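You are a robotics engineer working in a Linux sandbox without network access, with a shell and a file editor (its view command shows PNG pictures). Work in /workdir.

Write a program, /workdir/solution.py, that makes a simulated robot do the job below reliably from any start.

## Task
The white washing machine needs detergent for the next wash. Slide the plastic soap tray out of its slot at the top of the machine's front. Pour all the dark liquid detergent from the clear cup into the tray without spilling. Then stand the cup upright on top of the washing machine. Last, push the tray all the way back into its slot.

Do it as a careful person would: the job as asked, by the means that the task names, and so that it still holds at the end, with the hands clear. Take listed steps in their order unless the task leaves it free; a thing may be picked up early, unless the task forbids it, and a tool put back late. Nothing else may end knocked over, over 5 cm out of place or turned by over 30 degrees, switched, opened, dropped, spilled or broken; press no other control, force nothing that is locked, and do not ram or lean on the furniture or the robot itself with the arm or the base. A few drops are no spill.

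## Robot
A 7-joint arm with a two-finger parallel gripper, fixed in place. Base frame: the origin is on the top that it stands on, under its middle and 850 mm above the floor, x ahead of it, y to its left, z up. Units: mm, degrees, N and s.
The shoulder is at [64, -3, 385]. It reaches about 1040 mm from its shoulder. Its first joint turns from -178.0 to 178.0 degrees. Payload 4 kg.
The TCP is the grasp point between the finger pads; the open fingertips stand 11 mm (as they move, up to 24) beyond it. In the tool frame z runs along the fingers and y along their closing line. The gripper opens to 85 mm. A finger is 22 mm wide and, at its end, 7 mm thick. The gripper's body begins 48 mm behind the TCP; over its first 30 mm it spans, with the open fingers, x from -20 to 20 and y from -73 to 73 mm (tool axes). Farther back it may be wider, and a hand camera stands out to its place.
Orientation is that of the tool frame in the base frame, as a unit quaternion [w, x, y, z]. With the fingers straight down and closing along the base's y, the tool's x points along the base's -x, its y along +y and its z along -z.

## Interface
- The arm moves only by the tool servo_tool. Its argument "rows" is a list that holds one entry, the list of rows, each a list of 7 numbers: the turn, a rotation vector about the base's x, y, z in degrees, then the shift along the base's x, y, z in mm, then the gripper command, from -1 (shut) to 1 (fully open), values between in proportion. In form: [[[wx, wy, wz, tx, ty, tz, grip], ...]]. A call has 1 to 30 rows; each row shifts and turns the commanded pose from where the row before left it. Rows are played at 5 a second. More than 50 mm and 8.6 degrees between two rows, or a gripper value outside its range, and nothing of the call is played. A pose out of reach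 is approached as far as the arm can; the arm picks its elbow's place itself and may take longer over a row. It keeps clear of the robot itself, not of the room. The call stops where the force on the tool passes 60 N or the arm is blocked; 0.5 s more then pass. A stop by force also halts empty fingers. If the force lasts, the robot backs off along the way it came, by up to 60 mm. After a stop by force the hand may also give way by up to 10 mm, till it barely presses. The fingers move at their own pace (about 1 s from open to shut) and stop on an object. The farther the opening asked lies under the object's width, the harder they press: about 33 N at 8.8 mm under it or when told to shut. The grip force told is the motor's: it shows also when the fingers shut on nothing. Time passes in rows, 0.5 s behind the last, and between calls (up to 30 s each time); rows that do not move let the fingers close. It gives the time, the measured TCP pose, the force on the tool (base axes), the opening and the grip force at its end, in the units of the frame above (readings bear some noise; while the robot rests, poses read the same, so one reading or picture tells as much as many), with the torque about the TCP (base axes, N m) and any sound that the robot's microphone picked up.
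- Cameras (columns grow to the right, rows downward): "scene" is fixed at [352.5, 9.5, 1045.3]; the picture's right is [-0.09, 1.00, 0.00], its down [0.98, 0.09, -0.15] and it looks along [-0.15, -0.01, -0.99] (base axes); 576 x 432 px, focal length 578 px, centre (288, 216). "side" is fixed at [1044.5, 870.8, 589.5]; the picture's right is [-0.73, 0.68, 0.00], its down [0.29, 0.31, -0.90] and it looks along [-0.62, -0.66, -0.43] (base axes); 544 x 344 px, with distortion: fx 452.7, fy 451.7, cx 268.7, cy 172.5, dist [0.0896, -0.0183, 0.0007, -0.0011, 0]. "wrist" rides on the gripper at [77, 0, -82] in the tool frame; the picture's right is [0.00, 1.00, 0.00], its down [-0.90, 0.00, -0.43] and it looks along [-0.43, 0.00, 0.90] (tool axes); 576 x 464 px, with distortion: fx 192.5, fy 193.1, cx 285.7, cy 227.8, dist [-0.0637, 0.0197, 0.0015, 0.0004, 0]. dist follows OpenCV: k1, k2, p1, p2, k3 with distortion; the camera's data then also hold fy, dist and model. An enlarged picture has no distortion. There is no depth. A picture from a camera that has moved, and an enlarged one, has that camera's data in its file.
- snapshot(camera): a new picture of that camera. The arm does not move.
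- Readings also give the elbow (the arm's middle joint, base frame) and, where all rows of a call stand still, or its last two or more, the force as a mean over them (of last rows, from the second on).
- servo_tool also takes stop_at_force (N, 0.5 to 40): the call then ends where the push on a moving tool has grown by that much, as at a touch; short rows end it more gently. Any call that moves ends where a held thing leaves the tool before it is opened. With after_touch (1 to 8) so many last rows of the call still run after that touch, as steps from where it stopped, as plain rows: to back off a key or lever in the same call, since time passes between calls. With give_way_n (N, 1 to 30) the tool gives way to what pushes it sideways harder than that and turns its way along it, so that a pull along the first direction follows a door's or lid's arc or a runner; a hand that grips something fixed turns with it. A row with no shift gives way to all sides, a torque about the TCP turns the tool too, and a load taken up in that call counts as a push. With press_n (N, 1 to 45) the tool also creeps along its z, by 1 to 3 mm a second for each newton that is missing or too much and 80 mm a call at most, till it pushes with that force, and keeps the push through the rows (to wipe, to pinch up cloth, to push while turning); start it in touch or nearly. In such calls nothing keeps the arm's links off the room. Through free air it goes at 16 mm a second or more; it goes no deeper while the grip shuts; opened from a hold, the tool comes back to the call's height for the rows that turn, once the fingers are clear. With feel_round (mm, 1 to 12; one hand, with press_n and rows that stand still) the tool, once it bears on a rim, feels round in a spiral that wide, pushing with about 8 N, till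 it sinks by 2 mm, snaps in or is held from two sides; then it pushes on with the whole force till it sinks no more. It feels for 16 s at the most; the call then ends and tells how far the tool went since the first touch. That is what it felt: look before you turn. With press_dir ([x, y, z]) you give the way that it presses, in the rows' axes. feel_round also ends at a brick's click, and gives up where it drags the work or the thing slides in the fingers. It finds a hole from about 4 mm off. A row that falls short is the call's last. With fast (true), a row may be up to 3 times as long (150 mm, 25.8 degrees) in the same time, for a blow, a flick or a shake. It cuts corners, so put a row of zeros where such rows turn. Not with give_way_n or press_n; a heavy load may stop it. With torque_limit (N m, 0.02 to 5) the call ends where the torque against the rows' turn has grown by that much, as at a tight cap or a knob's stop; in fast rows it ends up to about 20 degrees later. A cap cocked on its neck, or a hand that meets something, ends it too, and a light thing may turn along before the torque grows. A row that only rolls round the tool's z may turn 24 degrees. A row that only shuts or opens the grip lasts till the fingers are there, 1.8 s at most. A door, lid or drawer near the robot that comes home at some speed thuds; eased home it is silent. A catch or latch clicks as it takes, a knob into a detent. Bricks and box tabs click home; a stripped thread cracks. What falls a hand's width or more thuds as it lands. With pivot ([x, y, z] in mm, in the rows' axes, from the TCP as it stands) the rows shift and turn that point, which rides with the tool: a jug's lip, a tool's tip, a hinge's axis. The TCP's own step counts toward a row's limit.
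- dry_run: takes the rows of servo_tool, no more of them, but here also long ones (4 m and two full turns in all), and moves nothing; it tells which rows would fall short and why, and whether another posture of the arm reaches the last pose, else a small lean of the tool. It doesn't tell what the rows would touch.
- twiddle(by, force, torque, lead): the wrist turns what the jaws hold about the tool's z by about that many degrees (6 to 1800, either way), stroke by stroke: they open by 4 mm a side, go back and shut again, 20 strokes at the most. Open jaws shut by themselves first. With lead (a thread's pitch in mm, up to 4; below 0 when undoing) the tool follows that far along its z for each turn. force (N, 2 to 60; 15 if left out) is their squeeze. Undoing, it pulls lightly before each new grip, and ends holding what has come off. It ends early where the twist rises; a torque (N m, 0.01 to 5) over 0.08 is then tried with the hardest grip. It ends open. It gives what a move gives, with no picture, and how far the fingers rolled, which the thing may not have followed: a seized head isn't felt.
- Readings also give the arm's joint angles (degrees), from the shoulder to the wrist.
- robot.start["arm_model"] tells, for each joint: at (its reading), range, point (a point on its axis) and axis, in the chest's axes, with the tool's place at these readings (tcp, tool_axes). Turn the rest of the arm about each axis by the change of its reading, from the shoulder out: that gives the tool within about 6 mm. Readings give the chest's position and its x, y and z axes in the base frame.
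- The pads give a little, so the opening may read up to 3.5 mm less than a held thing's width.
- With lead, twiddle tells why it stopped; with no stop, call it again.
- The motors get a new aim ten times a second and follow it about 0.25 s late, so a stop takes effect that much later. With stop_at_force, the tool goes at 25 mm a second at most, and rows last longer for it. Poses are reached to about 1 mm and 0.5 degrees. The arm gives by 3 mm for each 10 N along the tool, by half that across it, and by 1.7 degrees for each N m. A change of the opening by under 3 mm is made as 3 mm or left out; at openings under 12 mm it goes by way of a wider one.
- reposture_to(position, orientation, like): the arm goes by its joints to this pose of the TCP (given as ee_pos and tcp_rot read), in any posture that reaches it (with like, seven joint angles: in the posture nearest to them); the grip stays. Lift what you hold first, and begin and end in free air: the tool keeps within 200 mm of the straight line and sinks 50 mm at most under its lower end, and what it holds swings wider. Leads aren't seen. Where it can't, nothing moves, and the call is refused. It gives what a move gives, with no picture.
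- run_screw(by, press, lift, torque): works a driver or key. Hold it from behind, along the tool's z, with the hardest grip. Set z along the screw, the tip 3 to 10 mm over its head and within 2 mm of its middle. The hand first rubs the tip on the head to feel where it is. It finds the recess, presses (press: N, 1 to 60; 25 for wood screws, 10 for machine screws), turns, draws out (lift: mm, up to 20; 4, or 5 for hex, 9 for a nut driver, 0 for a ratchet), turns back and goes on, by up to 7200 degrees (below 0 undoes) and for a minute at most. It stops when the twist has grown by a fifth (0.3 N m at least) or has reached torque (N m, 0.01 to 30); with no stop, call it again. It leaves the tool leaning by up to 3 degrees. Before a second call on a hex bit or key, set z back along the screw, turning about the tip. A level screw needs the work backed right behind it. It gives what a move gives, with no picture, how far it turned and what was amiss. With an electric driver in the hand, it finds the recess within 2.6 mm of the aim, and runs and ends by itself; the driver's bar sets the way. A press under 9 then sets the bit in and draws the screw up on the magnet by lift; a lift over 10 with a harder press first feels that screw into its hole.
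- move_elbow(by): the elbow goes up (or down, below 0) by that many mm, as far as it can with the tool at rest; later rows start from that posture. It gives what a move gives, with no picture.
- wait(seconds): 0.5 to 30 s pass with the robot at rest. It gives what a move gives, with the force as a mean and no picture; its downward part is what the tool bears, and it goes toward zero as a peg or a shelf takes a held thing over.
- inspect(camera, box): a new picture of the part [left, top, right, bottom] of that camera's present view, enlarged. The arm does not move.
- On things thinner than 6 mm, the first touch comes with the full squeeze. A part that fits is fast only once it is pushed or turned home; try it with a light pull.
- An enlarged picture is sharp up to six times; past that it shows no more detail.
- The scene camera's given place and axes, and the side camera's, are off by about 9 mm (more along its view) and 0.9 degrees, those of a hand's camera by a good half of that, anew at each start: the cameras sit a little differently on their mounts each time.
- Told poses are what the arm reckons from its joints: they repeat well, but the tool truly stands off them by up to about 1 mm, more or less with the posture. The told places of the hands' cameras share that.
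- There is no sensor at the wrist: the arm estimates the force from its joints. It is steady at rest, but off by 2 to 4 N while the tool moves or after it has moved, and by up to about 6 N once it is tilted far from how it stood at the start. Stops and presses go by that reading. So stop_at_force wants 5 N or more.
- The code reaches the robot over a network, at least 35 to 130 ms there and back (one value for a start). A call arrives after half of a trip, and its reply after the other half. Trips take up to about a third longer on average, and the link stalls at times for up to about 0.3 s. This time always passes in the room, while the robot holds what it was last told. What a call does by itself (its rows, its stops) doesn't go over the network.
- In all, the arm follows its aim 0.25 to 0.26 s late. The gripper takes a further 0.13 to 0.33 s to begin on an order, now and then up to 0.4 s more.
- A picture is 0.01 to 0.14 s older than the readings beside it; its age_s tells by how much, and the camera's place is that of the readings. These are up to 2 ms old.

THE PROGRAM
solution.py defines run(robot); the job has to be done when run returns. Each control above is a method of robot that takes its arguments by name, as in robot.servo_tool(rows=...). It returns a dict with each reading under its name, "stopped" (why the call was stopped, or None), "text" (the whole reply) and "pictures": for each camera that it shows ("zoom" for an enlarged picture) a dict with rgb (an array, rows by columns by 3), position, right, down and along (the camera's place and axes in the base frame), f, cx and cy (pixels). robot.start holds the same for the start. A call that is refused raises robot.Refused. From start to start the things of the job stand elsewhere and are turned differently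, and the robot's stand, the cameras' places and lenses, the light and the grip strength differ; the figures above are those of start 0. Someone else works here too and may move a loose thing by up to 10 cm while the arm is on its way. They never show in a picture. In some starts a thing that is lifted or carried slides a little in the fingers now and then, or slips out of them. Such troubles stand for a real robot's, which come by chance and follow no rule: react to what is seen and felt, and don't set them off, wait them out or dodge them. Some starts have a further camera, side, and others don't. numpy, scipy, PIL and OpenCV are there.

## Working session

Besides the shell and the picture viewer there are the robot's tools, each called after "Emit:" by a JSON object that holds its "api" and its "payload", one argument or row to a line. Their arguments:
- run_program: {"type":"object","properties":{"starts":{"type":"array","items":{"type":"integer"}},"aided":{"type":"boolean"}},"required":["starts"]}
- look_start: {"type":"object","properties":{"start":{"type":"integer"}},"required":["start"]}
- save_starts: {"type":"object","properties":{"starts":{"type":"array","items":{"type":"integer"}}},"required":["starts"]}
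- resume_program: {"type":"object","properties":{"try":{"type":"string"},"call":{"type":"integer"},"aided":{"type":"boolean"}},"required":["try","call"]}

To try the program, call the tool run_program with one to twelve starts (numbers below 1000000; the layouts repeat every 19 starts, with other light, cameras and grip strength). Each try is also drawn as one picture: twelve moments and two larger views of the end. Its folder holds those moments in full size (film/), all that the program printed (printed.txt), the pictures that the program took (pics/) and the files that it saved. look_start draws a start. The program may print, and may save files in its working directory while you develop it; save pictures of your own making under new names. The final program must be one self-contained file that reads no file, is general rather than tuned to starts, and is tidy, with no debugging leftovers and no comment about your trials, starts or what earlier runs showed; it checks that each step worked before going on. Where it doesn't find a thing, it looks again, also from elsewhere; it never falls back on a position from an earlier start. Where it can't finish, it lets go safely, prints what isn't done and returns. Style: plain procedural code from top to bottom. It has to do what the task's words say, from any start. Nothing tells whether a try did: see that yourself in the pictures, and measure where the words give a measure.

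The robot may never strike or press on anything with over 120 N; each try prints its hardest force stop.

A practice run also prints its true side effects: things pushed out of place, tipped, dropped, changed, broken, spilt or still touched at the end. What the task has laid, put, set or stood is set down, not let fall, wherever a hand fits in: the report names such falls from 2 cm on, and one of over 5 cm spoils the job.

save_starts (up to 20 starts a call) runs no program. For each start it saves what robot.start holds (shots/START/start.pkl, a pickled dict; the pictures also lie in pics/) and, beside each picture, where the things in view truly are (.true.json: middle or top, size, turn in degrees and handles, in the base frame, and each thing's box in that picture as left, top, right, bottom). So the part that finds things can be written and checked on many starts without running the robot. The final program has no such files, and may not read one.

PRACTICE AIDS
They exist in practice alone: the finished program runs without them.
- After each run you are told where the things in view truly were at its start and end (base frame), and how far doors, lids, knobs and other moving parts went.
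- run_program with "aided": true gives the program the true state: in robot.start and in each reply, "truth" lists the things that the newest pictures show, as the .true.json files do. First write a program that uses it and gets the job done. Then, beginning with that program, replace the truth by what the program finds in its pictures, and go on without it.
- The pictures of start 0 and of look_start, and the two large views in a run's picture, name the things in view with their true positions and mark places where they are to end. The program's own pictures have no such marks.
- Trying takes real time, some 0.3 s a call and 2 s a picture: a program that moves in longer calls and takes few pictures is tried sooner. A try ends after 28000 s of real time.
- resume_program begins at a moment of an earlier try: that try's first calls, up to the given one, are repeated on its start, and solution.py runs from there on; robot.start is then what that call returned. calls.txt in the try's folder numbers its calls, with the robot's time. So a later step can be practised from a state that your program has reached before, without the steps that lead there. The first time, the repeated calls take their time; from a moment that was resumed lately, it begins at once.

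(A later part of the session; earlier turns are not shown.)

```bash
cd /workdir; cat build.sh; wc -l src/*.py; cat src/a_head.py src/b_plan.py
```

```text
cat src/{a_head,b_plan,c_vision,d_job,z_debug}.py > solution.py
  124 src/a_head.py
  251 src/b_plan.py
   28 src/c_truth.py
  215 src/c_vision.py
  449 src/d_job.py
   27 src/x_exp.py
   58 src/z_debug.py
 1152 total
"""Open the washer's soap tray, pour the cup of detergent into it, stand the cup on the washer, shut the tray.

Units are mm, degrees and N. The washer's frame has its origin in the middle of the white top, x to the right
as seen from the front, y to the back and z up. A pose is a position and a rotation matrix in the base frame,
and a path is an array of positions with an array of rotations.
"""
from itertools import product

import numpy as np
from scipy import ndimage
from scipy.spatial.transform import Rotation

EAST, NORTH, UP = np.eye(3)
RED, GREEN, BLUE = range(3)

# The washer and its tray (washer's frame, tray shut).
TOP_X, TOP_Y = 300.0, 275.0
TOP_FRONT, FACE_Y = -279.0, -281.0
PANEL_X, PANEL_TOP, PANEL_BACK = (-295.0, -85.0), -24.0, -261.0
HANDLE_X, HANDLE_Y, HANDLE_Z = (-250.0, -130.0), -307.0, (-106.0, -81.0)
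TRAY_X, TRAY_TOP, TRAY_FLOOR = (-277.0, -101.0), -42.0, -110.0
MAIN_COMPARTMENT_X = -232.0
TRAVEL = 200.0
FIRST_PULL = 75.0

# The top and what shows round it from above: x range, y range, brightness and warmth beside those of the top.
SURROUNDINGS = [((-270, 270), (-245, 245), 1.0, 0.0),
                ((-650, -350), (-245, 245), 0.6, -0.03),    # dryer
                ((350, 650), (-245, 245), 0.77, 0.09),      # counter
                ((-300, 300), (-600, -380), 0.73, 0.02),    # floor
                ((-300, 300), (380, 600), 0.97, 0.01)]      # wall

# The cup.
CUP_HEIGHT, CUP_FOOT, CUP_RIM, CUP_WALL = 95.0, 31.5, 39.0, 1.8
POUR_TILT = 122.0
CARRY_HEIGHT = 50.0
STAND_OFF = 110.0
CLUTTER_HEIGHT = 33.0

# The hand.
FULL_OPENING = 85.2
HAND_BODY = [(0, 0, -72, 30), (0, 0, -115, 40), (0, 0, -155, 40), (0, 0, -200, 40), (0, 0, -250, 43),
             (-38, 0, -92, 24), (-38, 0, -116, 24), (80, 0, -98, 24), (58, 30, -150, 28), (58, -30, -150, 28)]
# Edges of an open finger as the wrist camera sees them: from, to, direction to the brighter side.
FINGER_EDGES = [((6, 42.7, 11), (-7, 42.7, 11), (0, -1, 0)), ((-11, 42.7, 6), (-11, 42.7, -24), (0, -1, 0)),
                ((11, 44.7, 5), (11, 44.7, -24), (0, 1, 0)), ((7.5, 43.2, 11), (7.5, 45, 11), (0, 0, 1.5)),
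                ((11, 45.5, -26), (11, 49, -26), (0, 0, 1.5))]

# Boxes to keep out of: lowest corner, highest corner, rounding.
ROOM = [(-TOP_X, FACE_Y, -900, TOP_X, 300, 0, 0),       # washer
        (-30, -305, -98, 20, FACE_Y, -48, 0),           # its dial
        (-950, -300, -900, -318, 300, 0, 0),            # dryer
        (-660, -330, -105, -590, -300, -40, 0),         # its dial
        (-950, -400, -900, TOP_X, FACE_Y, -180, 0),     # the doors of both
        (-2000, 300, -900, 2000, 900, 2000, 0),         # wall
        (-2000, 150, 400, 250, 300, 2000, 0),           # towel rail
        (315, -400, -900, 2000, 300, 70, 0),            # counter
        (420, -400, 0, 2000, 300, 350, 0),              # what stands on it
        (-2000, -2000, -900, -1050, 300, 2000, 0)]      # what stands beside the dryer
THINGS_ON_TOP = (-TOP_X, -TOP_Y, 0, TOP_X, TOP_Y, CUP_HEIGHT + 5, 0)
STAND = [(-105, -135, 0, 125, 215, 100, 0),             # plate (base frame)
         (-57, 172, 100, -57, 172, 850, 32),            # mast
         (-30, 165, 870, -30, 165, 870, 90),            # its head
         (60, 0, 100, 60, 0, 385, 60)]                  # the arm's own column


# ---------------------------------------------------------------- geometry

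def unit(v):
    v = np.asarray(v, float)
    return v / np.linalg.norm(v, axis=-1, keepdims=True)


def turn(axis, degrees):
    return Rotation.from_rotvec(np.radians(degrees)[..., None] * unit(axis)).as_matrix()


def tool_axes(along, camera_side):
    """The tool's rotation with its fingers along `along` and its camera towards `camera_side`."""
    z = unit(along)
    y = unit(np.cross(z, camera_side))
    return np.column_stack([np.cross(y, z), y, z])


def heading(azimuth, pitch):
    """The unit vector that points at `azimuth` from the x axis and `pitch` below the level."""
    azimuth, pitch = np.radians([azimuth, pitch])
    return np.array([np.cos(azimuth) * np.cos(pitch), np.sin(azimuth) * np.cos(pitch), -np.sin(pitch)])


def azimuth_of(v):
    return np.degrees(np.arctan2(v[..., 1], v[..., 0]))


def wrapped(degrees):
    return (degrees + 180) % 360 - 180


def to_base(washer, points):
    return washer["origin"] + np.asarray(points, float) @ washer["axes"].T


def to_washer(washer, points):
    return (np.asarray(points, float) - washer["origin"]) @ washer["axes"]


def washer_at(x, y, yaw):
    return {"origin": np.array([x, y, 0.0]), "axes": turn(UP, yaw), "yaw": yaw}


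def polyline(corners, rotation, steps):
    """The path through `corners` at a fixed rotation, with `steps` steps to each leg."""
    legs = [np.linspace(a, b, steps + 1)[1:] for a, b in zip(corners, corners[1:])]
    positions = np.vstack([corners[0], *legs])
    return positions, np.tile(rotation, (len(positions), 1, 1))


def cup_radius(height):
    return CUP_FOOT + (CUP_RIM - CUP_FOOT) * height / CUP_HEIGHT


def fingertip_reach(opening):
    return 24 - 13 * (opening / FULL_OPENING) ** 2.6


# ---------------------------------------------------------------- arm model and planning

def arm_model(start):
    model, chest = start["arm_model"], np.array(start["chest position"])
    axes = unit(model["axis"])
    points = np.array(model["point"] + [model["tcp"]]) + chest
    return {"foot": points[0], "links": np.diff(points, axis=0), "axes": axes,
            "skew": np.array([np.cross(np.eye(3), axis) for axis in axes]), "at": np.array(model["at"]),
            "tool": Rotation.from_matrix(np.array(model["tool_axes"]).T).as_matrix(),
            "range": np.array(model["range"])}


def forward(arm, joints):
    """For rows of joint angles: the joints' points with the TCP last, the joints' axes, the tool's rotation."""
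    angles = np.radians(joints - arm["at"])[..., None, None]
    rotation = np.tile(np.eye(3), (len(joints), 1, 1))
    points, axes = [np.tile(arm["foot"], (len(joints), 1))], []
    for j, skew in enumerate(arm["skew"]):
        axes.append(rotation @ arm["axes"][j])
        rotation = rotation @ (np.eye(3) + np.sin(angles[:, j]) * skew + (1 - np.cos(angles[:, j])) * (skew @ skew))
        points.append(points[-1] + rotation @ arm["links"][j])
    return np.stack(points, 1), np.stack(axes, 1), rotation @ arm["tool"]


def inverse(arm, joints, positions, rotations, rounds):
    """Least joint motion to the poses, as the arm's own servo takes it. Gives the joints and the miss in mm."""
    lever = 300.0
    for _ in range(rounds):
        points, axes, tool = forward(arm, joints)
        twist = Rotation.from_matrix(rotations @ tool.transpose(0, 2, 1)).as_rotvec()
        error = np.hstack([(positions - points[:, 7]) / lever, twist])
        jacobian = np.concatenate([np.cross(axes, points[:, 7:] - points[:, :7]) / lever, axes], 2)
        damped = jacobian.transpose(0, 2, 1) @ jacobian + 1e-3 * np.eye(6)
        step = np.degrees((jacobian @ np.linalg.solve(damped, error[..., None]))[..., 0])
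        joints = joints + step * 30 / np.maximum(30, np.abs(step).max(1, keepdims=True))
    return joints, np.linalg.norm(error, axis=1) * lever


def hand_spheres(opening, fingers=True):
    """Spheres (x, y, z, radius) in the tool's frame that cover the hand."""
    half, tip = opening / 2, fingertip_reach(opening)
    side = [(half + 16, tip - 56, 21), (44 + 0.13 * opening, -64 - 0.2 * opening, 21)]
    if fingers:
        side += [(half + 4, tip - 9, 12), (half + 6, tip - 28, 13)]
    return np.array(HAND_BODY + [(0, sign * y, z, r) for y, z, r in side for sign in (1, -1)], float)


def cup_spheres(held):
    """Spheres in the tool's frame that cover the cup, for its foot and axes in that frame."""
    around = turn(UP, np.arange(0, 360, 45.0))[:, :, 0]
    rings = [around * (cup_radius(z) - 6) + z * UP for z in (6, CUP_HEIGHT / 2, CUP_HEIGHT - 6)]
    centres = held["foot"] + np.vstack(rings) @ held["axes"].T
    return np.column_stack([centres, np.full(len(centres), 8.0)])


def tray_boxes(out):
    return [(PANEL_X[0], FACE_Y - out, -116, PANEL_X[1], PANEL_BACK - out, PANEL_TOP, 0),
            (TRAY_X[0], PANEL_BACK - out, -116, TRAY_X[1], 0, TRAY_TOP, 0),
            (HANDLE_X[0], HANDLE_Y - out, HANDLE_Z[0], HANDLE_X[1], FACE_Y - out, HANDLE_Z[1], 0)]


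def box_gap(centres, radii, boxes):
    gap = np.full(len(centres), np.inf)
    x, y, z = np.ascontiguousarray(centres.transpose(2, 0, 1), np.float32)
    for x0, y0, z0, x1, y1, z1, rounding in boxes:
        squared = (x - x.clip(x0, x1)) ** 2 + (y - y.clip(y0, y1)) ** 2 + (z - z.clip(z0, z1)) ** 2
        gap = np.minimum(gap, (np.sqrt(squared) - radii).min(1) - rounding)
    return gap


def clearance(job, joints, spheres, boxes):
    """For rows of joint angles: the least gap from the arm and the hand's spheres to the room and `boxes`."""
    points, _, tool = forward(job["arm"], joints)
    shoulder, elbow, wrist = points[:, 1:2], points[:, 3:4], points[:, 5:6]
    share = np.linspace(0, 1, 6)[1:, None]
    hand = points[:, 7:] + spheres[:, :3] @ tool.transpose(0, 2, 1)
    centres = np.concatenate([shoulder + share * (elbow - shoulder), elbow + share * (wrist - elbow), hand], 1)
    radii = np.concatenate([[60, 55, 55, 60, 68, 58, 52, 48, 50, 55], spheres[:, 3]])
    return np.min([box_gap(to_washer(job["washer"], centres), radii, ROOM + boxes),
                   box_gap(centres, radii, STAND[:-1]),
                   box_gap(centres[:, 5:], radii[5:], STAND[-1:])], 0)


def rate(job, joints, positions, rotations, spheres, boxes):
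    """Play paths on the model from the given joints. Gives the joints at their ends and a cost for each,
    which grows near obstacles, joint limits and singular postures and is infinite where a path can't be done."""
    arm, count, length = job["arm"], *positions.shape[:2]
    track = np.repeat(joints[:, None], length + 1, 1)
    alive = np.arange(count)
    for k in range(length):
        if len(alive):
            before = track[alive, k]
            after, miss = inverse(arm, before, positions[alive, k], rotations[alive, k], 3)
            track[alive, k + 1] = after
            inside = (after > arm["range"][:, 0] + 5) & (after < arm["range"][:, 1] - 5)
            alive = alive[(miss < 2) & inside.all(1) & (np.abs(after - before).max(1) < 25)]
    cost = np.full(count, np.inf)
    if len(alive):
        used = track[alive, 1:]
        gap = clearance(job, used.reshape(-1, 7), spheres, boxes).reshape(len(alive), length).min(1)
        free = np.minimum(used - arm["range"][:, 0], arm["range"][:, 1] - used).min((1, 2))
        stretch = used[:, :, 3].min(1)
        jump = np.abs(np.diff(track[alive], axis=1)).max((1, 2))
        cost[alive] = np.where(gap > 4, 0, np.inf) + (
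            4 * (1 - gap / 30).clip(0) ** 2 + 4 * (1 - free / 22).clip(0) ** 2
            + 4 * (1 - stretch / 45).clip(0) ** 2 + 2 * (jump / 12 - 1).clip(0) ** 2)
    return track[:, -1], cost


def stacked(paths):
    return np.array([path[0] for path in paths]), np.array([path[1] for path in paths])


def postures(job, paths, costs, spheres, boxes):
    """Ways to do any of the paths, cheapest first: (cost, the path's index, first joints, last joints)."""
    arm, now = job["arm"], joints_now(job)
    positions, rotations = stacked(paths)
    seeds = np.array([[-0.5 * swing, 55, -swing, 80, roll, bend, 0] for swing in range(-80, 81, 20)
                      for roll, bend in ((70, 60), (-70, 60), (70, -60), (-70, -60))], float)
    index = np.repeat(np.arange(len(paths)), len(seeds))
    first = np.tile(seeds, (len(paths), 1))
    first[:, 0] += azimuth_of(positions[index, 0] - 300 * rotations[index, 0, :, 2] - arm["foot"])
    first = wrapped(inverse(arm, first, positions[index, 0], rotations[index, 0], 25)[0])
    last, cost = rate(job, first, positions[index], rotations[index], spheres, boxes)
    cost += np.array(costs)[index] + np.abs(first - now).sum(1) / 500 + np.abs(first[:, 2]) / 120
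    return [(cost[i], index[i], first[i], last[i]) for i in np.argsort(cost) if np.isfinite(cost[i])]


def route(job, goal, spheres, boxes):
    """Joint waypoints from here to `goal` that keep clear, found by growing a tree from each end. None if none."""
    ends = np.array([joints_now(job), goal])
    end_gaps = clearance(job, ends, spheres, boxes)
    low, high = job["arm"]["range"].T + np.array([[10, 10, 10, 25, 10, 10, 10], [-12] * 7])
    weights = np.array([3, 3, 2, 2, 1, 1, 0.5])
    random = np.random.default_rng(0)

    def farthest(start, end):
        track = np.linspace(start, end, 2 + int(np.abs(end - start).max() / 3))
        wanted = (end_gaps - 3 + 0.5 * np.abs(track[:, None] - ends).max(2)).min(1).clip(None, 35)
        blocked = np.flatnonzero(clearance(job, track, spheres, boxes) < wanted)
        return track[max(blocked[0] - 2, 0)] if len(blocked) else end

    trees, target = ([[ends[0]]], [[ends[1]]]), goal
    for count in range(1200):
        for tree in trees[::-1] if count % 2 else trees:
            tips = np.array([branch[-1] for branch in tree])
            branch = tree[np.linalg.norm((tips - target) * weights, axis=1).argmin()]
            target = farthest(branch[-1], target)
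            tree.append(branch + [target])
        if np.array_equal(trees[0][-1][-1], trees[1][-1][-1]):
            break
        target = (ends.mean(0) + min(15 + count / 4, 80) * random.normal(size=7)).clip(low, high)
    else:
        return None
    corners = trees[0][-1] + trees[1][-1][-2::-1]
    for _ in range(4):
        track = subdivided(corners, 12)[::-1]
        corners = [track[0]]
        while len(track) > 1:
            clear = (i for i in range(len(track) - 1, 1, -1) if np.array_equal(farthest(track[0], track[i]), track[i]))
            track = track[next(clear, 1):]
            corners.append(track[0])
    return subdivided(corners, 45)[1:]


def subdivided(corners, step):
    """The joint path through `corners` with no joint going by more than `step` from one waypoint to the next."""
    legs = [np.linspace(a, b, 1 + int(np.ceil(np.abs(b - a).max() / step)))[1:] for a, b in zip(corners, corners[1:])]
    return np.vstack([corners[0], *legs])


# ---------------------------------------------------------------- moving

def joints_now(job):
    return np.array(job["reading"]["joint angles"])


def pose_now(job):
    w, x, y, z = job["reading"]["tcp_rot"]
    return np.array(job["reading"]["ee_pos"]), Rotation.from_quat([x, y, z, w]).as_matrix()


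def play(job, rows, **options):
    """Play rows of (turn, shift) with the present grip. Tells whether they all ran."""
    grip = 2 * job["opening"] / FULL_OPENING - 1
    rows = [[float(value) for value in row] + [float(grip)] for row in rows]
    for begin in range(0, len(rows), 30):
        job["reading"] = job["robot"].servo_tool(rows=[rows[begin:begin + 30]], **options)
        if job["reading"]["stopped"]:
            job["aim"] = pose_now(job)
            return False
    return True


def follow(job, positions, rotations, step=25.0, swing=5.0, **options):
    """Lead the tool through the poses by at most `step` mm and `swing` degrees a row."""
    position, rotation = job["aim"]
    rows = []
    for next_position, next_rotation in zip(positions, rotations):
        shift = next_position - position
        twist = np.degrees(Rotation.from_matrix(next_rotation @ rotation.T).as_rotvec())
        parts = max(1, int(np.ceil(max(np.linalg.norm(shift) / step, np.linalg.norm(twist) / swing))))
        rows += [np.concatenate([twist, shift]) / parts] * parts
        position, rotation = next_position, next_rotation
    job["aim"] = position, rotation
    return play(job, rows, **options)


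def move(job, position, rotation, **options):
    return follow(job, [position], [rotation], **options)


def shift(job, by, **options):
    position, rotation = job["aim"]
    return move(job, position + by, rotation, **options)


def set_opening(job, opening):
    job["opening"] = opening
    play(job, [np.zeros(6)] * 3)
    return job["reading"]["grip_width"]


def travel(job, waypoints):
    """Take the arm through joint waypoints. Tells whether it kept to them."""
    points, _, tools = forward(job["arm"], waypoints)
    for joints, position, tool in zip(waypoints, points[:, 7], tools):
        x, y, z, w = Rotation.from_matrix(tool).as_quat().tolist()
        try:
            job["reading"] = job["robot"].reposture_to(position=position.tolist(), orientation=[w, x, y, z],
                                                       like=joints.tolist())
        except job["robot"].Refused:
            return False
        job["aim"] = pose_now(job)
        if job["reading"]["stopped"] or np.abs(joints_now(job) - joints).max() > 30:
            return False
    return True


def go_to_best(job, ways, paths):
    """Bring the empty hand through free air to the start of the best path that it can get to. Gives that path."""
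    boxes = [THINGS_ON_TOP] + tray_boxes(job["tray_out"])
    tried = []
    for _, index, goal, _ in ways:
        if len(tried) < 10 and all(np.abs(goal - other).max() > 25 for other in tried):
            tried.append(goal)
            waypoints = route(job, goal, hand_spheres(job["opening"]), boxes)
            if waypoints is not None and travel(job, waypoints):
                return paths[index]
    raise RuntimeError("the arm has no clear way to where it must work")
```

```bash
cd /workdir; cat src/d_job.py
```

```text
# ---------------------------------------------------------------- looking

def corrected(job, camera, picture):
    """The picture with its camera in its true place, as far as that is known."""
    offset = job["camera_offset"] if camera == "wrist" else np.zeros(3)
    return {**picture, "position": picture["position"] + pose_now(job)[1] @ offset}


def look(job, camera="wrist"):
    """A new picture, taken at rest. What it shows lying on the top is noted as clutter."""
    play(job, [np.zeros(6)])
    picture = corrected(job, camera, job["robot"].snapshot(camera=camera)["pictures"][camera])
    if "washer" in job:
        seen = clutter_in(picture, job["washer"], 8 if camera == "wrist" else 25)
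        job["sightings"][camera] = seen or job["sightings"].get(camera, [])
    return picture


def obstacles(job):
    return tray_boxes(job["tray_out"]) + sum(job["sightings"].values(), [])


def leaning_tool(job, inward, sideways):
    """Fingers down and the camera away from the washer, leant towards its front and along it."""
    return job["washer"]["axes"] @ turn(EAST, inward) @ turn(NORTH, sideways) @ tool_axes(-UP, -NORTH)


def look_down_on(job, x, y):
    """A wrist picture from above a place in the washer's frame."""
    paths, costs = [], []
    for sideways, inward in product((0, -12, 12), (0, 20)):
        tool = leaning_tool(job, inward, sideways)
        paths.append(polyline([to_base(job["washer"], (x, y, -40)) - 215 * tool[:, 2]], tool, 1))
        costs.append(abs(sideways) / 12 + inward / 5)
    go_to_best(job, postures(job, paths, costs, hand_spheres(FULL_OPENING), [THINGS_ON_TOP]), paths)
    set_opening(job, FULL_OPENING)
    return look(job)


def look_at_tray(job, out):
    return look_down_on(job, np.mean(HANDLE_X), -175 - 0.7 * out)


def locate_washer(job):
    """Find the washer roughly in all cameras, then exactly with the wrist camera above its tray."""
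    start = job["robot"].start["pictures"]
    job["camera_offset"] = camera_offset(start["wrist"], *pose_now(job))[0]
    pictures = [corrected(job, camera, picture) for camera, picture in start.items()]
    roll = -85 if joints_now(job)[6] > 0 else 85
    for looks_left in (2, 1, 0):
        (score, washer), *others = washer_guesses(pictures)
        rivals = [other_score for other_score, other in others
                  if np.linalg.norm(to_washer(washer, to_base(other, (-200, -200, 0))) - (-200, -200, 0)) > 80]
        if not looks_left or score > max(0.8, rivals[0] + 0.12):
            break
        position, tool = job["aim"]
        move(job, position, tool @ turn(UP, roll), swing=8)
        pictures += [look(job), look(job, "scene")]
    if score < 0.6:
        raise RuntimeError("the washer is not to be seen")
    job["washer"] = washer
    for x, y in ((-190, -175), (-140, -150), (-230, -200)):
        washer, quality = fit_washer(look_down_on(job, x, y), job["washer"])
        if quality > 0.45:
            job["washer"] = washer
            return
    raise RuntimeError("the tray's handle is not to be seen")


def measure_tray(job, expected):
    """See how far the tray stands out, looking first where it is expected. Gives the picture."""
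    job["tray_out"] = max(job["tray_out"], expected)
    for out in (expected, 100, TRAVEL, 0):
        picture = look_at_tray(job, out)
        found, quality = fit_tray(picture, job["washer"])
        if quality > 0.42:
            job["tray_out"] = float(np.clip(found, 0, TRAVEL))
            return picture
    raise RuntimeError("the tray is not to be seen")


def find_cup(job):
    """The cup's foot, by the fixed cameras or else by the wrist camera from several places."""
    for camera in job["robot"].start["pictures"]:
        cup = cup_in(look(job, camera), job["washer"])
        if cup is not None:
            return cup
    for x, y in ((-190, -175), (-160, 60), (120, -150), (120, 60)):
        try:
            pictures = look_down_on(job, x, y), look(job, "scene")
        except RuntimeError:
            continue
        for picture in pictures:
            cup = cup_in(picture, job["washer"])
            if cup is not None:
                return cup
    raise RuntimeError("no cup with detergent is to be seen")


# ---------------------------------------------------------------- the tray

def handle_grip(slant, pitch, camera_side):
    """A pinch on the handle's top and lower edge, with the upper fingertip at the tray's front.
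    Gives the TCP and the tool's rotation in the washer's frame, and the closing line's lean from the vertical."""
    along = heading(90 - slant, pitch)
    closing = unit(np.cross(EAST, along))
    tool = tool_axes(along, camera_side * np.cross(closing, along))
    upper_y = FACE_Y - 1 - 7 * closing[1]
    y = upper_y - fingertip_reach(30) * along[1] - 15 * closing[1] - 11 * abs(tool[1, 0])
    z = np.mean(HANDLE_Z) + closing[1] / closing[2] * ((upper_y + HANDLE_Y) / 2 - y)
    return np.array([np.mean(HANDLE_X) - 0.6 * slant, y, z]), tool, np.degrees(np.arcsin(closing[1]))


def pull_handle(job, tries):
    """Pinch the handle and draw the tray off its catch, if the arm reaches, far enough to get in behind its front.
    A level pinch holds best, and counts for more with each try. Gives how far the tray should now stand out."""
    washer, out = job["washer"], job["tray_out"]
    paths, costs = [], []
    for slant, pitch, camera_side in product(range(-55, 56, 10), range(3, 32, 7), (-1, 1)):
        grip, tool, lean = handle_grip(slant, pitch, camera_side)
        for end in (FIRST_PULL, 25) if out < 10 else (FIRST_PULL,):
            corners = [grip - out * NORTH - 45 * tool[:, 2], grip - out * NORTH,
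                       grip - end * NORTH, grip - end * NORTH - 35 * tool[:, 2]]
            paths.append(polyline(to_base(washer, corners), washer["axes"] @ tool, 3))
            costs.append((1 + tries) * lean / 8 + (2.5 if end < FIRST_PULL else 0) if lean < 34 else np.inf)
    set_opening(job, 45)
    corners, tools = go_to_best(job, postures(job, paths, costs, hand_spheres(45, False), [THINGS_ON_TOP]), paths)
    ready, grip, pulled, away = corners[::3]
    tool = tools[0]
    move(job, ready, tool)
    move(job, grip, tool, step=5, stop_at_force=12)
    if 18 < set_opening(job, 0) < 40:
        PULLTEST(job, tool)
        move(job, pulled, tool, step=5)
        out += np.linalg.norm(pulled - grip)
    set_opening(job, 45)
    shift(job, away - pulled, step=10)
    return out


def draw_tray_out(job):
    """Reach into the main compartment with shut fingers and slide the tray to the end of its runners."""
    washer, out = job["washer"], job["tray_out"]
    paths, costs = [], []
    for inward, sideways in product((15, 25), (0, -15, 15, -30, 30)):
        tool = leaning_tool(job, inward, sideways)
        tip = np.array([MAIN_COMPARTMENT_X, PANEL_BACK - out + 24 + 0.6 * inward, TRAY_TOP - 14])
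        inside = to_base(washer, tip) - fingertip_reach(0) * tool[:, 2]
        drawn = inside - (TRAVEL - out + 10) * washer["axes"][:, 1]
        paths.append(polyline([inside - 90 * tool[:, 2], inside, drawn, drawn - 90 * tool[:, 2]], tool, 4))
        costs.append(abs(sideways) / 40 + inward / 40)
    set_opening(job, 0)
    corners, tools = go_to_best(job, postures(job, paths, costs, hand_spheres(0, False), [THINGS_ON_TOP]), paths)
    ready, inside, drawn, _ = corners[::4]
    tool, outward = tools[0], -washer["axes"][:, 1]
    move(job, ready, tool)
    if move(job, inside, tool, step=5, stop_at_force=10):
        if move(job, drawn - 35 * outward, tool, step=5, stop_at_force=25):
            move(job, drawn + 12 * outward, tool, step=2.5, stop_at_force=10)
        shift(job, -12 * outward, step=5)
    shift(job, -90 * tool[:, 2])


def push_tray_home(job):
    """Push on the tray's front with shut fingers until it is home."""
    washer, out = job["washer"], job["tray_out"]
    inward_way = washer["axes"][:, 1]
    paths, costs = [], []
    for inward, sideways in product((28, 38, 50), (0, -15, 15, -30, 30, -45, 45)):
        tool = leaning_tool(job, inward, sideways)
        home = to_base(washer, (np.mean(PANEL_X), FACE_Y, -50)) - tool @ [-11, 0, fingertip_reach(0)]
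        before = home - (out + 25) * inward_way
        paths.append(polyline([before + 70 * UP, before, home, home - 40 * inward_way + 70 * UP], tool, 5))
        costs.append(abs(sideways) / 40 + abs(inward - 38) / 30)
    set_opening(job, 0)
    corners, tools = go_to_best(job, postures(job, paths, costs, hand_spheres(0, False), [THINGS_ON_TOP]), paths)
    ready, before, home, _ = corners[::5]
    tool = tools[0]
    move(job, ready, tool)
    if move(job, before, tool, step=5, stop_at_force=10):
        move(job, home - 15 * inward_way, tool, step=5, stop_at_force=30)
        move(job, home + 30 * inward_way, tool, step=2, stop_at_force=25 + 7 * job["pushes"])
        job["pushes"] += 1
    back = pose_now(job)[0] - 40 * inward_way
    follow(job, [back, back + 70 * UP], [tool, tool], step=15)


def open_tray(job):
    for tries in range(7):
        if job["tray_out"] < FIRST_PULL - 15:
            measure_tray(job, pull_handle(job, tries))
        else:
            draw_tray_out(job)
            measure_tray(job, TRAVEL)
        if job["tray_out"] > TRAVEL - 15:
            return
    raise RuntimeError("the tray does not come out")


def shut_tray(job):
    for _ in range(3):
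        push_tray_home(job)
        measure_tray(job, 0)
        if job["tray_out"] < 3.5:
            return
    raise RuntimeError("the tray does not go home")


# ---------------------------------------------------------------- the cup
# A held cup is told by its foot and its axes in the tool's frame.

def upright_tool(held, azimuth):
    """The tool's rotation that holds the cup upright, with the fingers pointing to `azimuth`."""
    level = held["axes"].T
    return turn(UP, azimuth - azimuth_of(level[:, 2])) @ level


def foot_now(job, held):
    position, tool = pose_now(job)
    return position + tool @ held["foot"]


def holds_cup(job):
    return job["opening"] == 0 and 58 < job["reading"]["grip_width"] < 82


def carry_path(job, start, start_azimuth, end, end_azimuth, held):
    """Round the arm's foot from one TCP position to another, with the cup upright and clear above the top."""
    foot = job["arm"]["foot"] * [1, 1, 0]
    bearings = azimuth_of(np.array([start, end]) - foot)
    sweep = wrapped(bearings[1] - bearings[0])
    swing = sweep + wrapped(end_azimuth - bearings[1]) - wrapped(start_azimuth - bearings[0])
    share = np.linspace(0, 1, 21)
    radii = np.interp(share, [0, 1], [np.linalg.norm((p - foot)[:2]) for p in (start, end)])
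    tools = turn(UP, swing * share) @ upright_tool(held, start_azimuth)
    high = foot + radii[:, None] * turn(UP, bearings[0] + sweep * share)[:, :, 0]
    high[:, 2] = CARRY_HEIGHT - (tools[0] @ held["foot"])[2]
    rise, sink = np.linspace(start, high[0], 3)[1:-1], np.linspace(high[-1], end, 4)[1:]
    return np.vstack([rise, high, sink]), np.concatenate([tools[:1], tools, tools[[-1] * 3]])


def pour_path(job, held, azimuth, side, swing, floor):
    """Tip the cup to `side` of the fingers' way with its lip over the main compartment and nothing under `floor`.
    The whole turns by `swing` about the vertical meanwhile. Gives the path and the lip's height as it pours."""
    tilts = np.linspace(0, POUR_TILT, 17)
    upright, way = upright_tool(held, azimuth), heading(azimuth + side, 0)
    spins = turn(UP, swing * tilts / POUR_TILT)
    tools = spins @ turn(np.cross(UP, way), tilts) @ upright
    lips = tools @ (held["foot"] + upright.T @ (CUP_HEIGHT * UP + CUP_RIM * way))
    spheres = np.vstack([hand_spheres(72)[len(HAND_BODY):], cup_spheres(held)])
    lowest = (tools[:, 2] @ spheres[:, :3].T - spheres[:, 3]).min(1)
    target = to_base(job["washer"], (MAIN_COMPARTMENT_X, (PANEL_BACK - job["tray_out"] - TOP_Y) / 2, 0))
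    positions = target - lips - 8 * (spins @ way)
    positions[:, 2] = floor - lowest
    return (positions, tools), (positions + lips)[(tilts > 60) & (tilts < 105), 2].mean()


def plan_pour(job, joints, held):
    """The cheapest way from a posture with the cup in hand to the tray: (cost, carrying path, pouring path)."""
    points, _, tools = forward(job["arm"], joints[None])
    start, start_azimuth = points[0, 7], azimuth_of(tools[0, :, 2])
    spheres = np.vstack([hand_spheres(72), cup_spheres(held)])
    tray = to_base(job["washer"], (MAIN_COMPARTMENT_X, -370, 0))
    azimuths = azimuth_of(tray - job["arm"]["foot"]) + np.arange(-125, 126, 25)
    above = tray + (CARRY_HEIGHT - (upright_tool(held, 0) @ held["foot"])[2]) * UP
    carries = [carry_path(job, start, start_azimuth, above, azimuth, held) for azimuth in azimuths]
    arrived, carry_costs = rate(job, np.tile(joints, (len(carries), 1)), *stacked(carries), spheres, obstacles(job))
    options = []
    for i, side, swing, floor in product(np.flatnonzero(np.isfinite(carry_costs)), (-80, -55, -30, 0, 30, 55, 80),
                                         (-40, 0, 40), (-22, -2, 18)):
        (positions, tools), lip = pour_path(job, held, azimuths[i], side, swing, floor)
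        lead = np.linspace(above, [*positions[0, :2], above[2]], 3)[1:]
        lead = np.vstack([lead, np.linspace(lead[-1], positions[0], 3)[1:-1]])
        path = np.vstack([lead, positions]), np.concatenate([tools[[0] * len(lead)], tools])
        options.append((i, path, carry_costs[i] + lip / 15 + abs(swing) / 80 + (side / 80) ** 2))
    if not options:
        return np.inf, None, None
    which, paths, costs = zip(*options)
    costs = rate(job, arrived[list(which)], *stacked(paths), spheres, obstacles(job))[1] + costs
    best = costs.argmin()
    return costs[best], carries[which[best]], paths[best]


def grasp_pose(cup, azimuth, pitch):
    """The TCP and the tool's rotation for a grasp round the cup's waist that keeps its rim off the palm."""
    tool = tool_axes(heading(azimuth, pitch), UP)
    return cup + np.interp(pitch, [20, 30, 42], [58, 66, 72]) * UP - 5 * tool[:, 2], tool


def held_as_grasped(cup, position, tool):
    return {"foot": tool.T @ (cup - position), "axes": tool.T}


def go_before_cup(job, cup):
    """Choose a grasp from which the cup can also be poured, and go before the cup. Gives its azimuth and pitch."""
    bearing = azimuth_of(cup - job["arm"]["foot"])
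    grasps = [(bearing + off, pitch) for off in range(-120, 121, 15) for pitch in (20, 30, 42)]
    paths, costs = [], []
    for azimuth, pitch in grasps:
        position, tool = grasp_pose(cup, azimuth, pitch)
        near = position - STAND_OFF * tool[:, 2]
        paths.append(polyline([near * [1, 1, 0] + 185 * UP, near, position, position + CARRY_HEIGHT * UP], tool, 3))
        costs.append(pitch / 12 + abs(azimuth - bearing) / 200)
    ways, tried = [], []
    for cost, index, first, last in postures(job, paths, costs, hand_spheres(FULL_OPENING), obstacles(job)):
        if len(ways) < 4 and len(tried) < 30 and all(np.abs(first - other).max() > 25 for other in tried):
            tried.append(first)
            cost += plan_pour(job, last, held_as_grasped(cup, *grasp_pose(cup, *grasps[index])))[0]
            if np.isfinite(cost):
                ways.append((cost, index, first, last))
    set_opening(job, FULL_OPENING)
    return go_to_best(job, sorted(ways, key=lambda way: way[0]), grasps)


def back_off(job):
    """Open the hand and take it back and up, clear of the cup."""
    set_opening(job, FULL_OPENING)
    position, tool = pose_now(job)
    back = position - min(70, max(0, 130 - position[2]) / max(-tool[2, 2], 0.1)) * tool[:, 2]
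    follow(job, [back, [*back[:2], max(back[2], 185)]], [tool, tool], step=12)


def take_cup(job):
    """Find the cup, close in on it while watching it, grip it and lift it. Gives the held cup."""
    cup = None
    for _ in range(8):
        planned = cup = find_cup(job) if cup is None else cup
        azimuth, pitch = go_before_cup(job, cup)
        for short, leeway in ((STAND_OFF, 40), (55, 20), (0, 9), (None, 7)):
            before, cup = cup, cup_in(look(job), job["washer"])
            if cup is None or np.linalg.norm(cup - before) > leeway or np.linalg.norm(cup - planned) > 45:
                break
            if leeway < 10:
                cup = (cup + before) / 2
            if short is None:
                set_opening(job, 0)
                held = held_as_grasped(cup, *pose_now(job))
                if holds_cup(job) and shift(job, 25 * UP, step=5) and holds_cup(job):
                    return held
                cup = None
                break
            position, tool = grasp_pose(cup, azimuth, pitch)
            if not move(job, position - short * tool[:, 2], tool, **(
                    {"step": 20} if short == STAND_OFF else {"step": 5, "stop_at_force": 8})):
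                break
        back_off(job)
    raise RuntimeError("the cup could not be taken")


def lead_cup(job, positions, rotations, **options):
    """Follow a path with the cup. Tells whether the cup is still in the hand."""
    if not follow(job, positions, rotations, **options) and holds_cup(job):
        raise RuntimeError("the cup met something on its way")
    return holds_cup(job)


def detergent_in_hand(job, held):
    """Whether the wrist camera sees dark liquid on the floor of the upright cup in the hand."""
    picture = look(job)
    liquid = liquid_mask(balanced(picture, job["washer"]), 1.4)
    return np.nanmean(sample(picture, liquid * 1.0, foot_now(job, held) + patch((-20, 20), (-20, 20), 15))) > 0.2


def pour(job, held):
    """Carry the cup to the tray, tip it slowly, let it drain and right it. Tells whether it is still in the hand."""
    cost, carry, (positions, tools) = plan_pour(job, joints_now(job), held)
    if not np.isfinite(cost):
        raise RuntimeError("the arm can't bring the cup over the tray")
    if not lead_cup(job, *carry, step=20):
        return False
    for _ in range(3):
        if not (lead_cup(job, positions[:10], tools[:10], step=15, swing=4)
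                and lead_cup(job, positions[10:], tools[10:], step=10, swing=1.3)):
            return False
        job["reading"] = job["robot"].wait(seconds=10)
        DEBUG(job, "pour")
        if not lead_cup(job, positions[::-1], tools[::-1], step=15, swing=4):
            return False
        if not detergent_in_hand(job, held):
            return True
    raise RuntimeError("the detergent does not leave the cup")


def plan_set_down(job, held):
    """The carrying path to a free place near the middle of the top."""
    start, tool = pose_now(job)
    carries, landings, costs = [], [], []
    for x, y in product(range(-210, 211, 60), range(-180, 181, 60)):
        place = to_base(job["washer"], (x, y, 0))
        room = box_gap(np.array([[[x, y, 20]]]), np.array([CUP_RIM]), sum(job["sightings"].values(), []))[0]
        for off in (0, -30, 30, -60, 60, -90, 90) if room > 25 else ():
            azimuth = azimuth_of(place - job["arm"]["foot"]) + off
            end_tool = upright_tool(held, azimuth)
            end = place - end_tool @ held["foot"]
            back = end - 70 * end_tool[:, 2]
            carries.append(carry_path(job, start, azimuth_of(tool[:, 2]), end + 40 * UP, azimuth, held))
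            landings.append(polyline([end + 30 * UP, end, back, [*back[:2], 185]], end_tool, 3))
            costs.append(np.hypot(x, y) / 150 + abs(off) / 200 + max(0, 130 - room) / 40)
    joints, carry_costs = rate(job, np.tile(joints_now(job), (len(carries), 1)), *stacked(carries),
                               np.vstack([hand_spheres(72), cup_spheres(held)]), obstacles(job))
    costs = rate(job, joints, *stacked(landings), hand_spheres(FULL_OPENING), obstacles(job))[1] + carry_costs + costs
    if not np.isfinite(costs.min()):
        raise RuntimeError("the arm reaches no free place for the cup")
    return carries[costs.argmin()]


def stand_cup(job, held):
    """Carry the cup to a free place, lower it until the top bears it, and let go."""
    look(job, "scene")
    for _ in range(4):
        if not lead_cup(job, *plan_set_down(job, held), step=20):
            break
        look(job)
        foot = to_washer(job["washer"], foot_now(job, held))
        if box_gap(np.array([[[*foot[:2], 20]]]), np.array([CUP_RIM]), obstacles(job))[0] < 5:
            continue
        for _ in range(3):
            touched = not shift(job, (-28 - foot_now(job, held)[2]) * UP, step=1.5, stop_at_force=6)
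            if foot_now(job, held)[2] < 6:
                break
        if touched and foot_now(job, held)[2] < 6:
            back_off(job)
            return
        shift(job, (CARRY_HEIGHT - foot_now(job, held)[2]) * UP, step=10)
    raise RuntimeError("the cup could not be stood on the washer")


def empty_cup(job):
    """Take the cup and pour it, anew if it slips from the hand. Gives the held cup."""
    for _ in range(4):
        job["held"] = take_cup(job)
        if pour(job, job["held"]):
            return
        back_off(job)
    raise RuntimeError("the cup slips from the hand")


def run(robot):
    job = {"robot": robot, "reading": robot.start, "arm": arm_model(robot.start), "opening": FULL_OPENING,
           "tray_out": 0.0, "sightings": {}, "pushes": 0}
    job["aim"] = pose_now(job)
    locate_washer(job)
    open_tray(job)
    empty_cup(job)
    stand_cup(job, job["held"])
    DEBUG(job, "stood")
    shut_tray(job)
```

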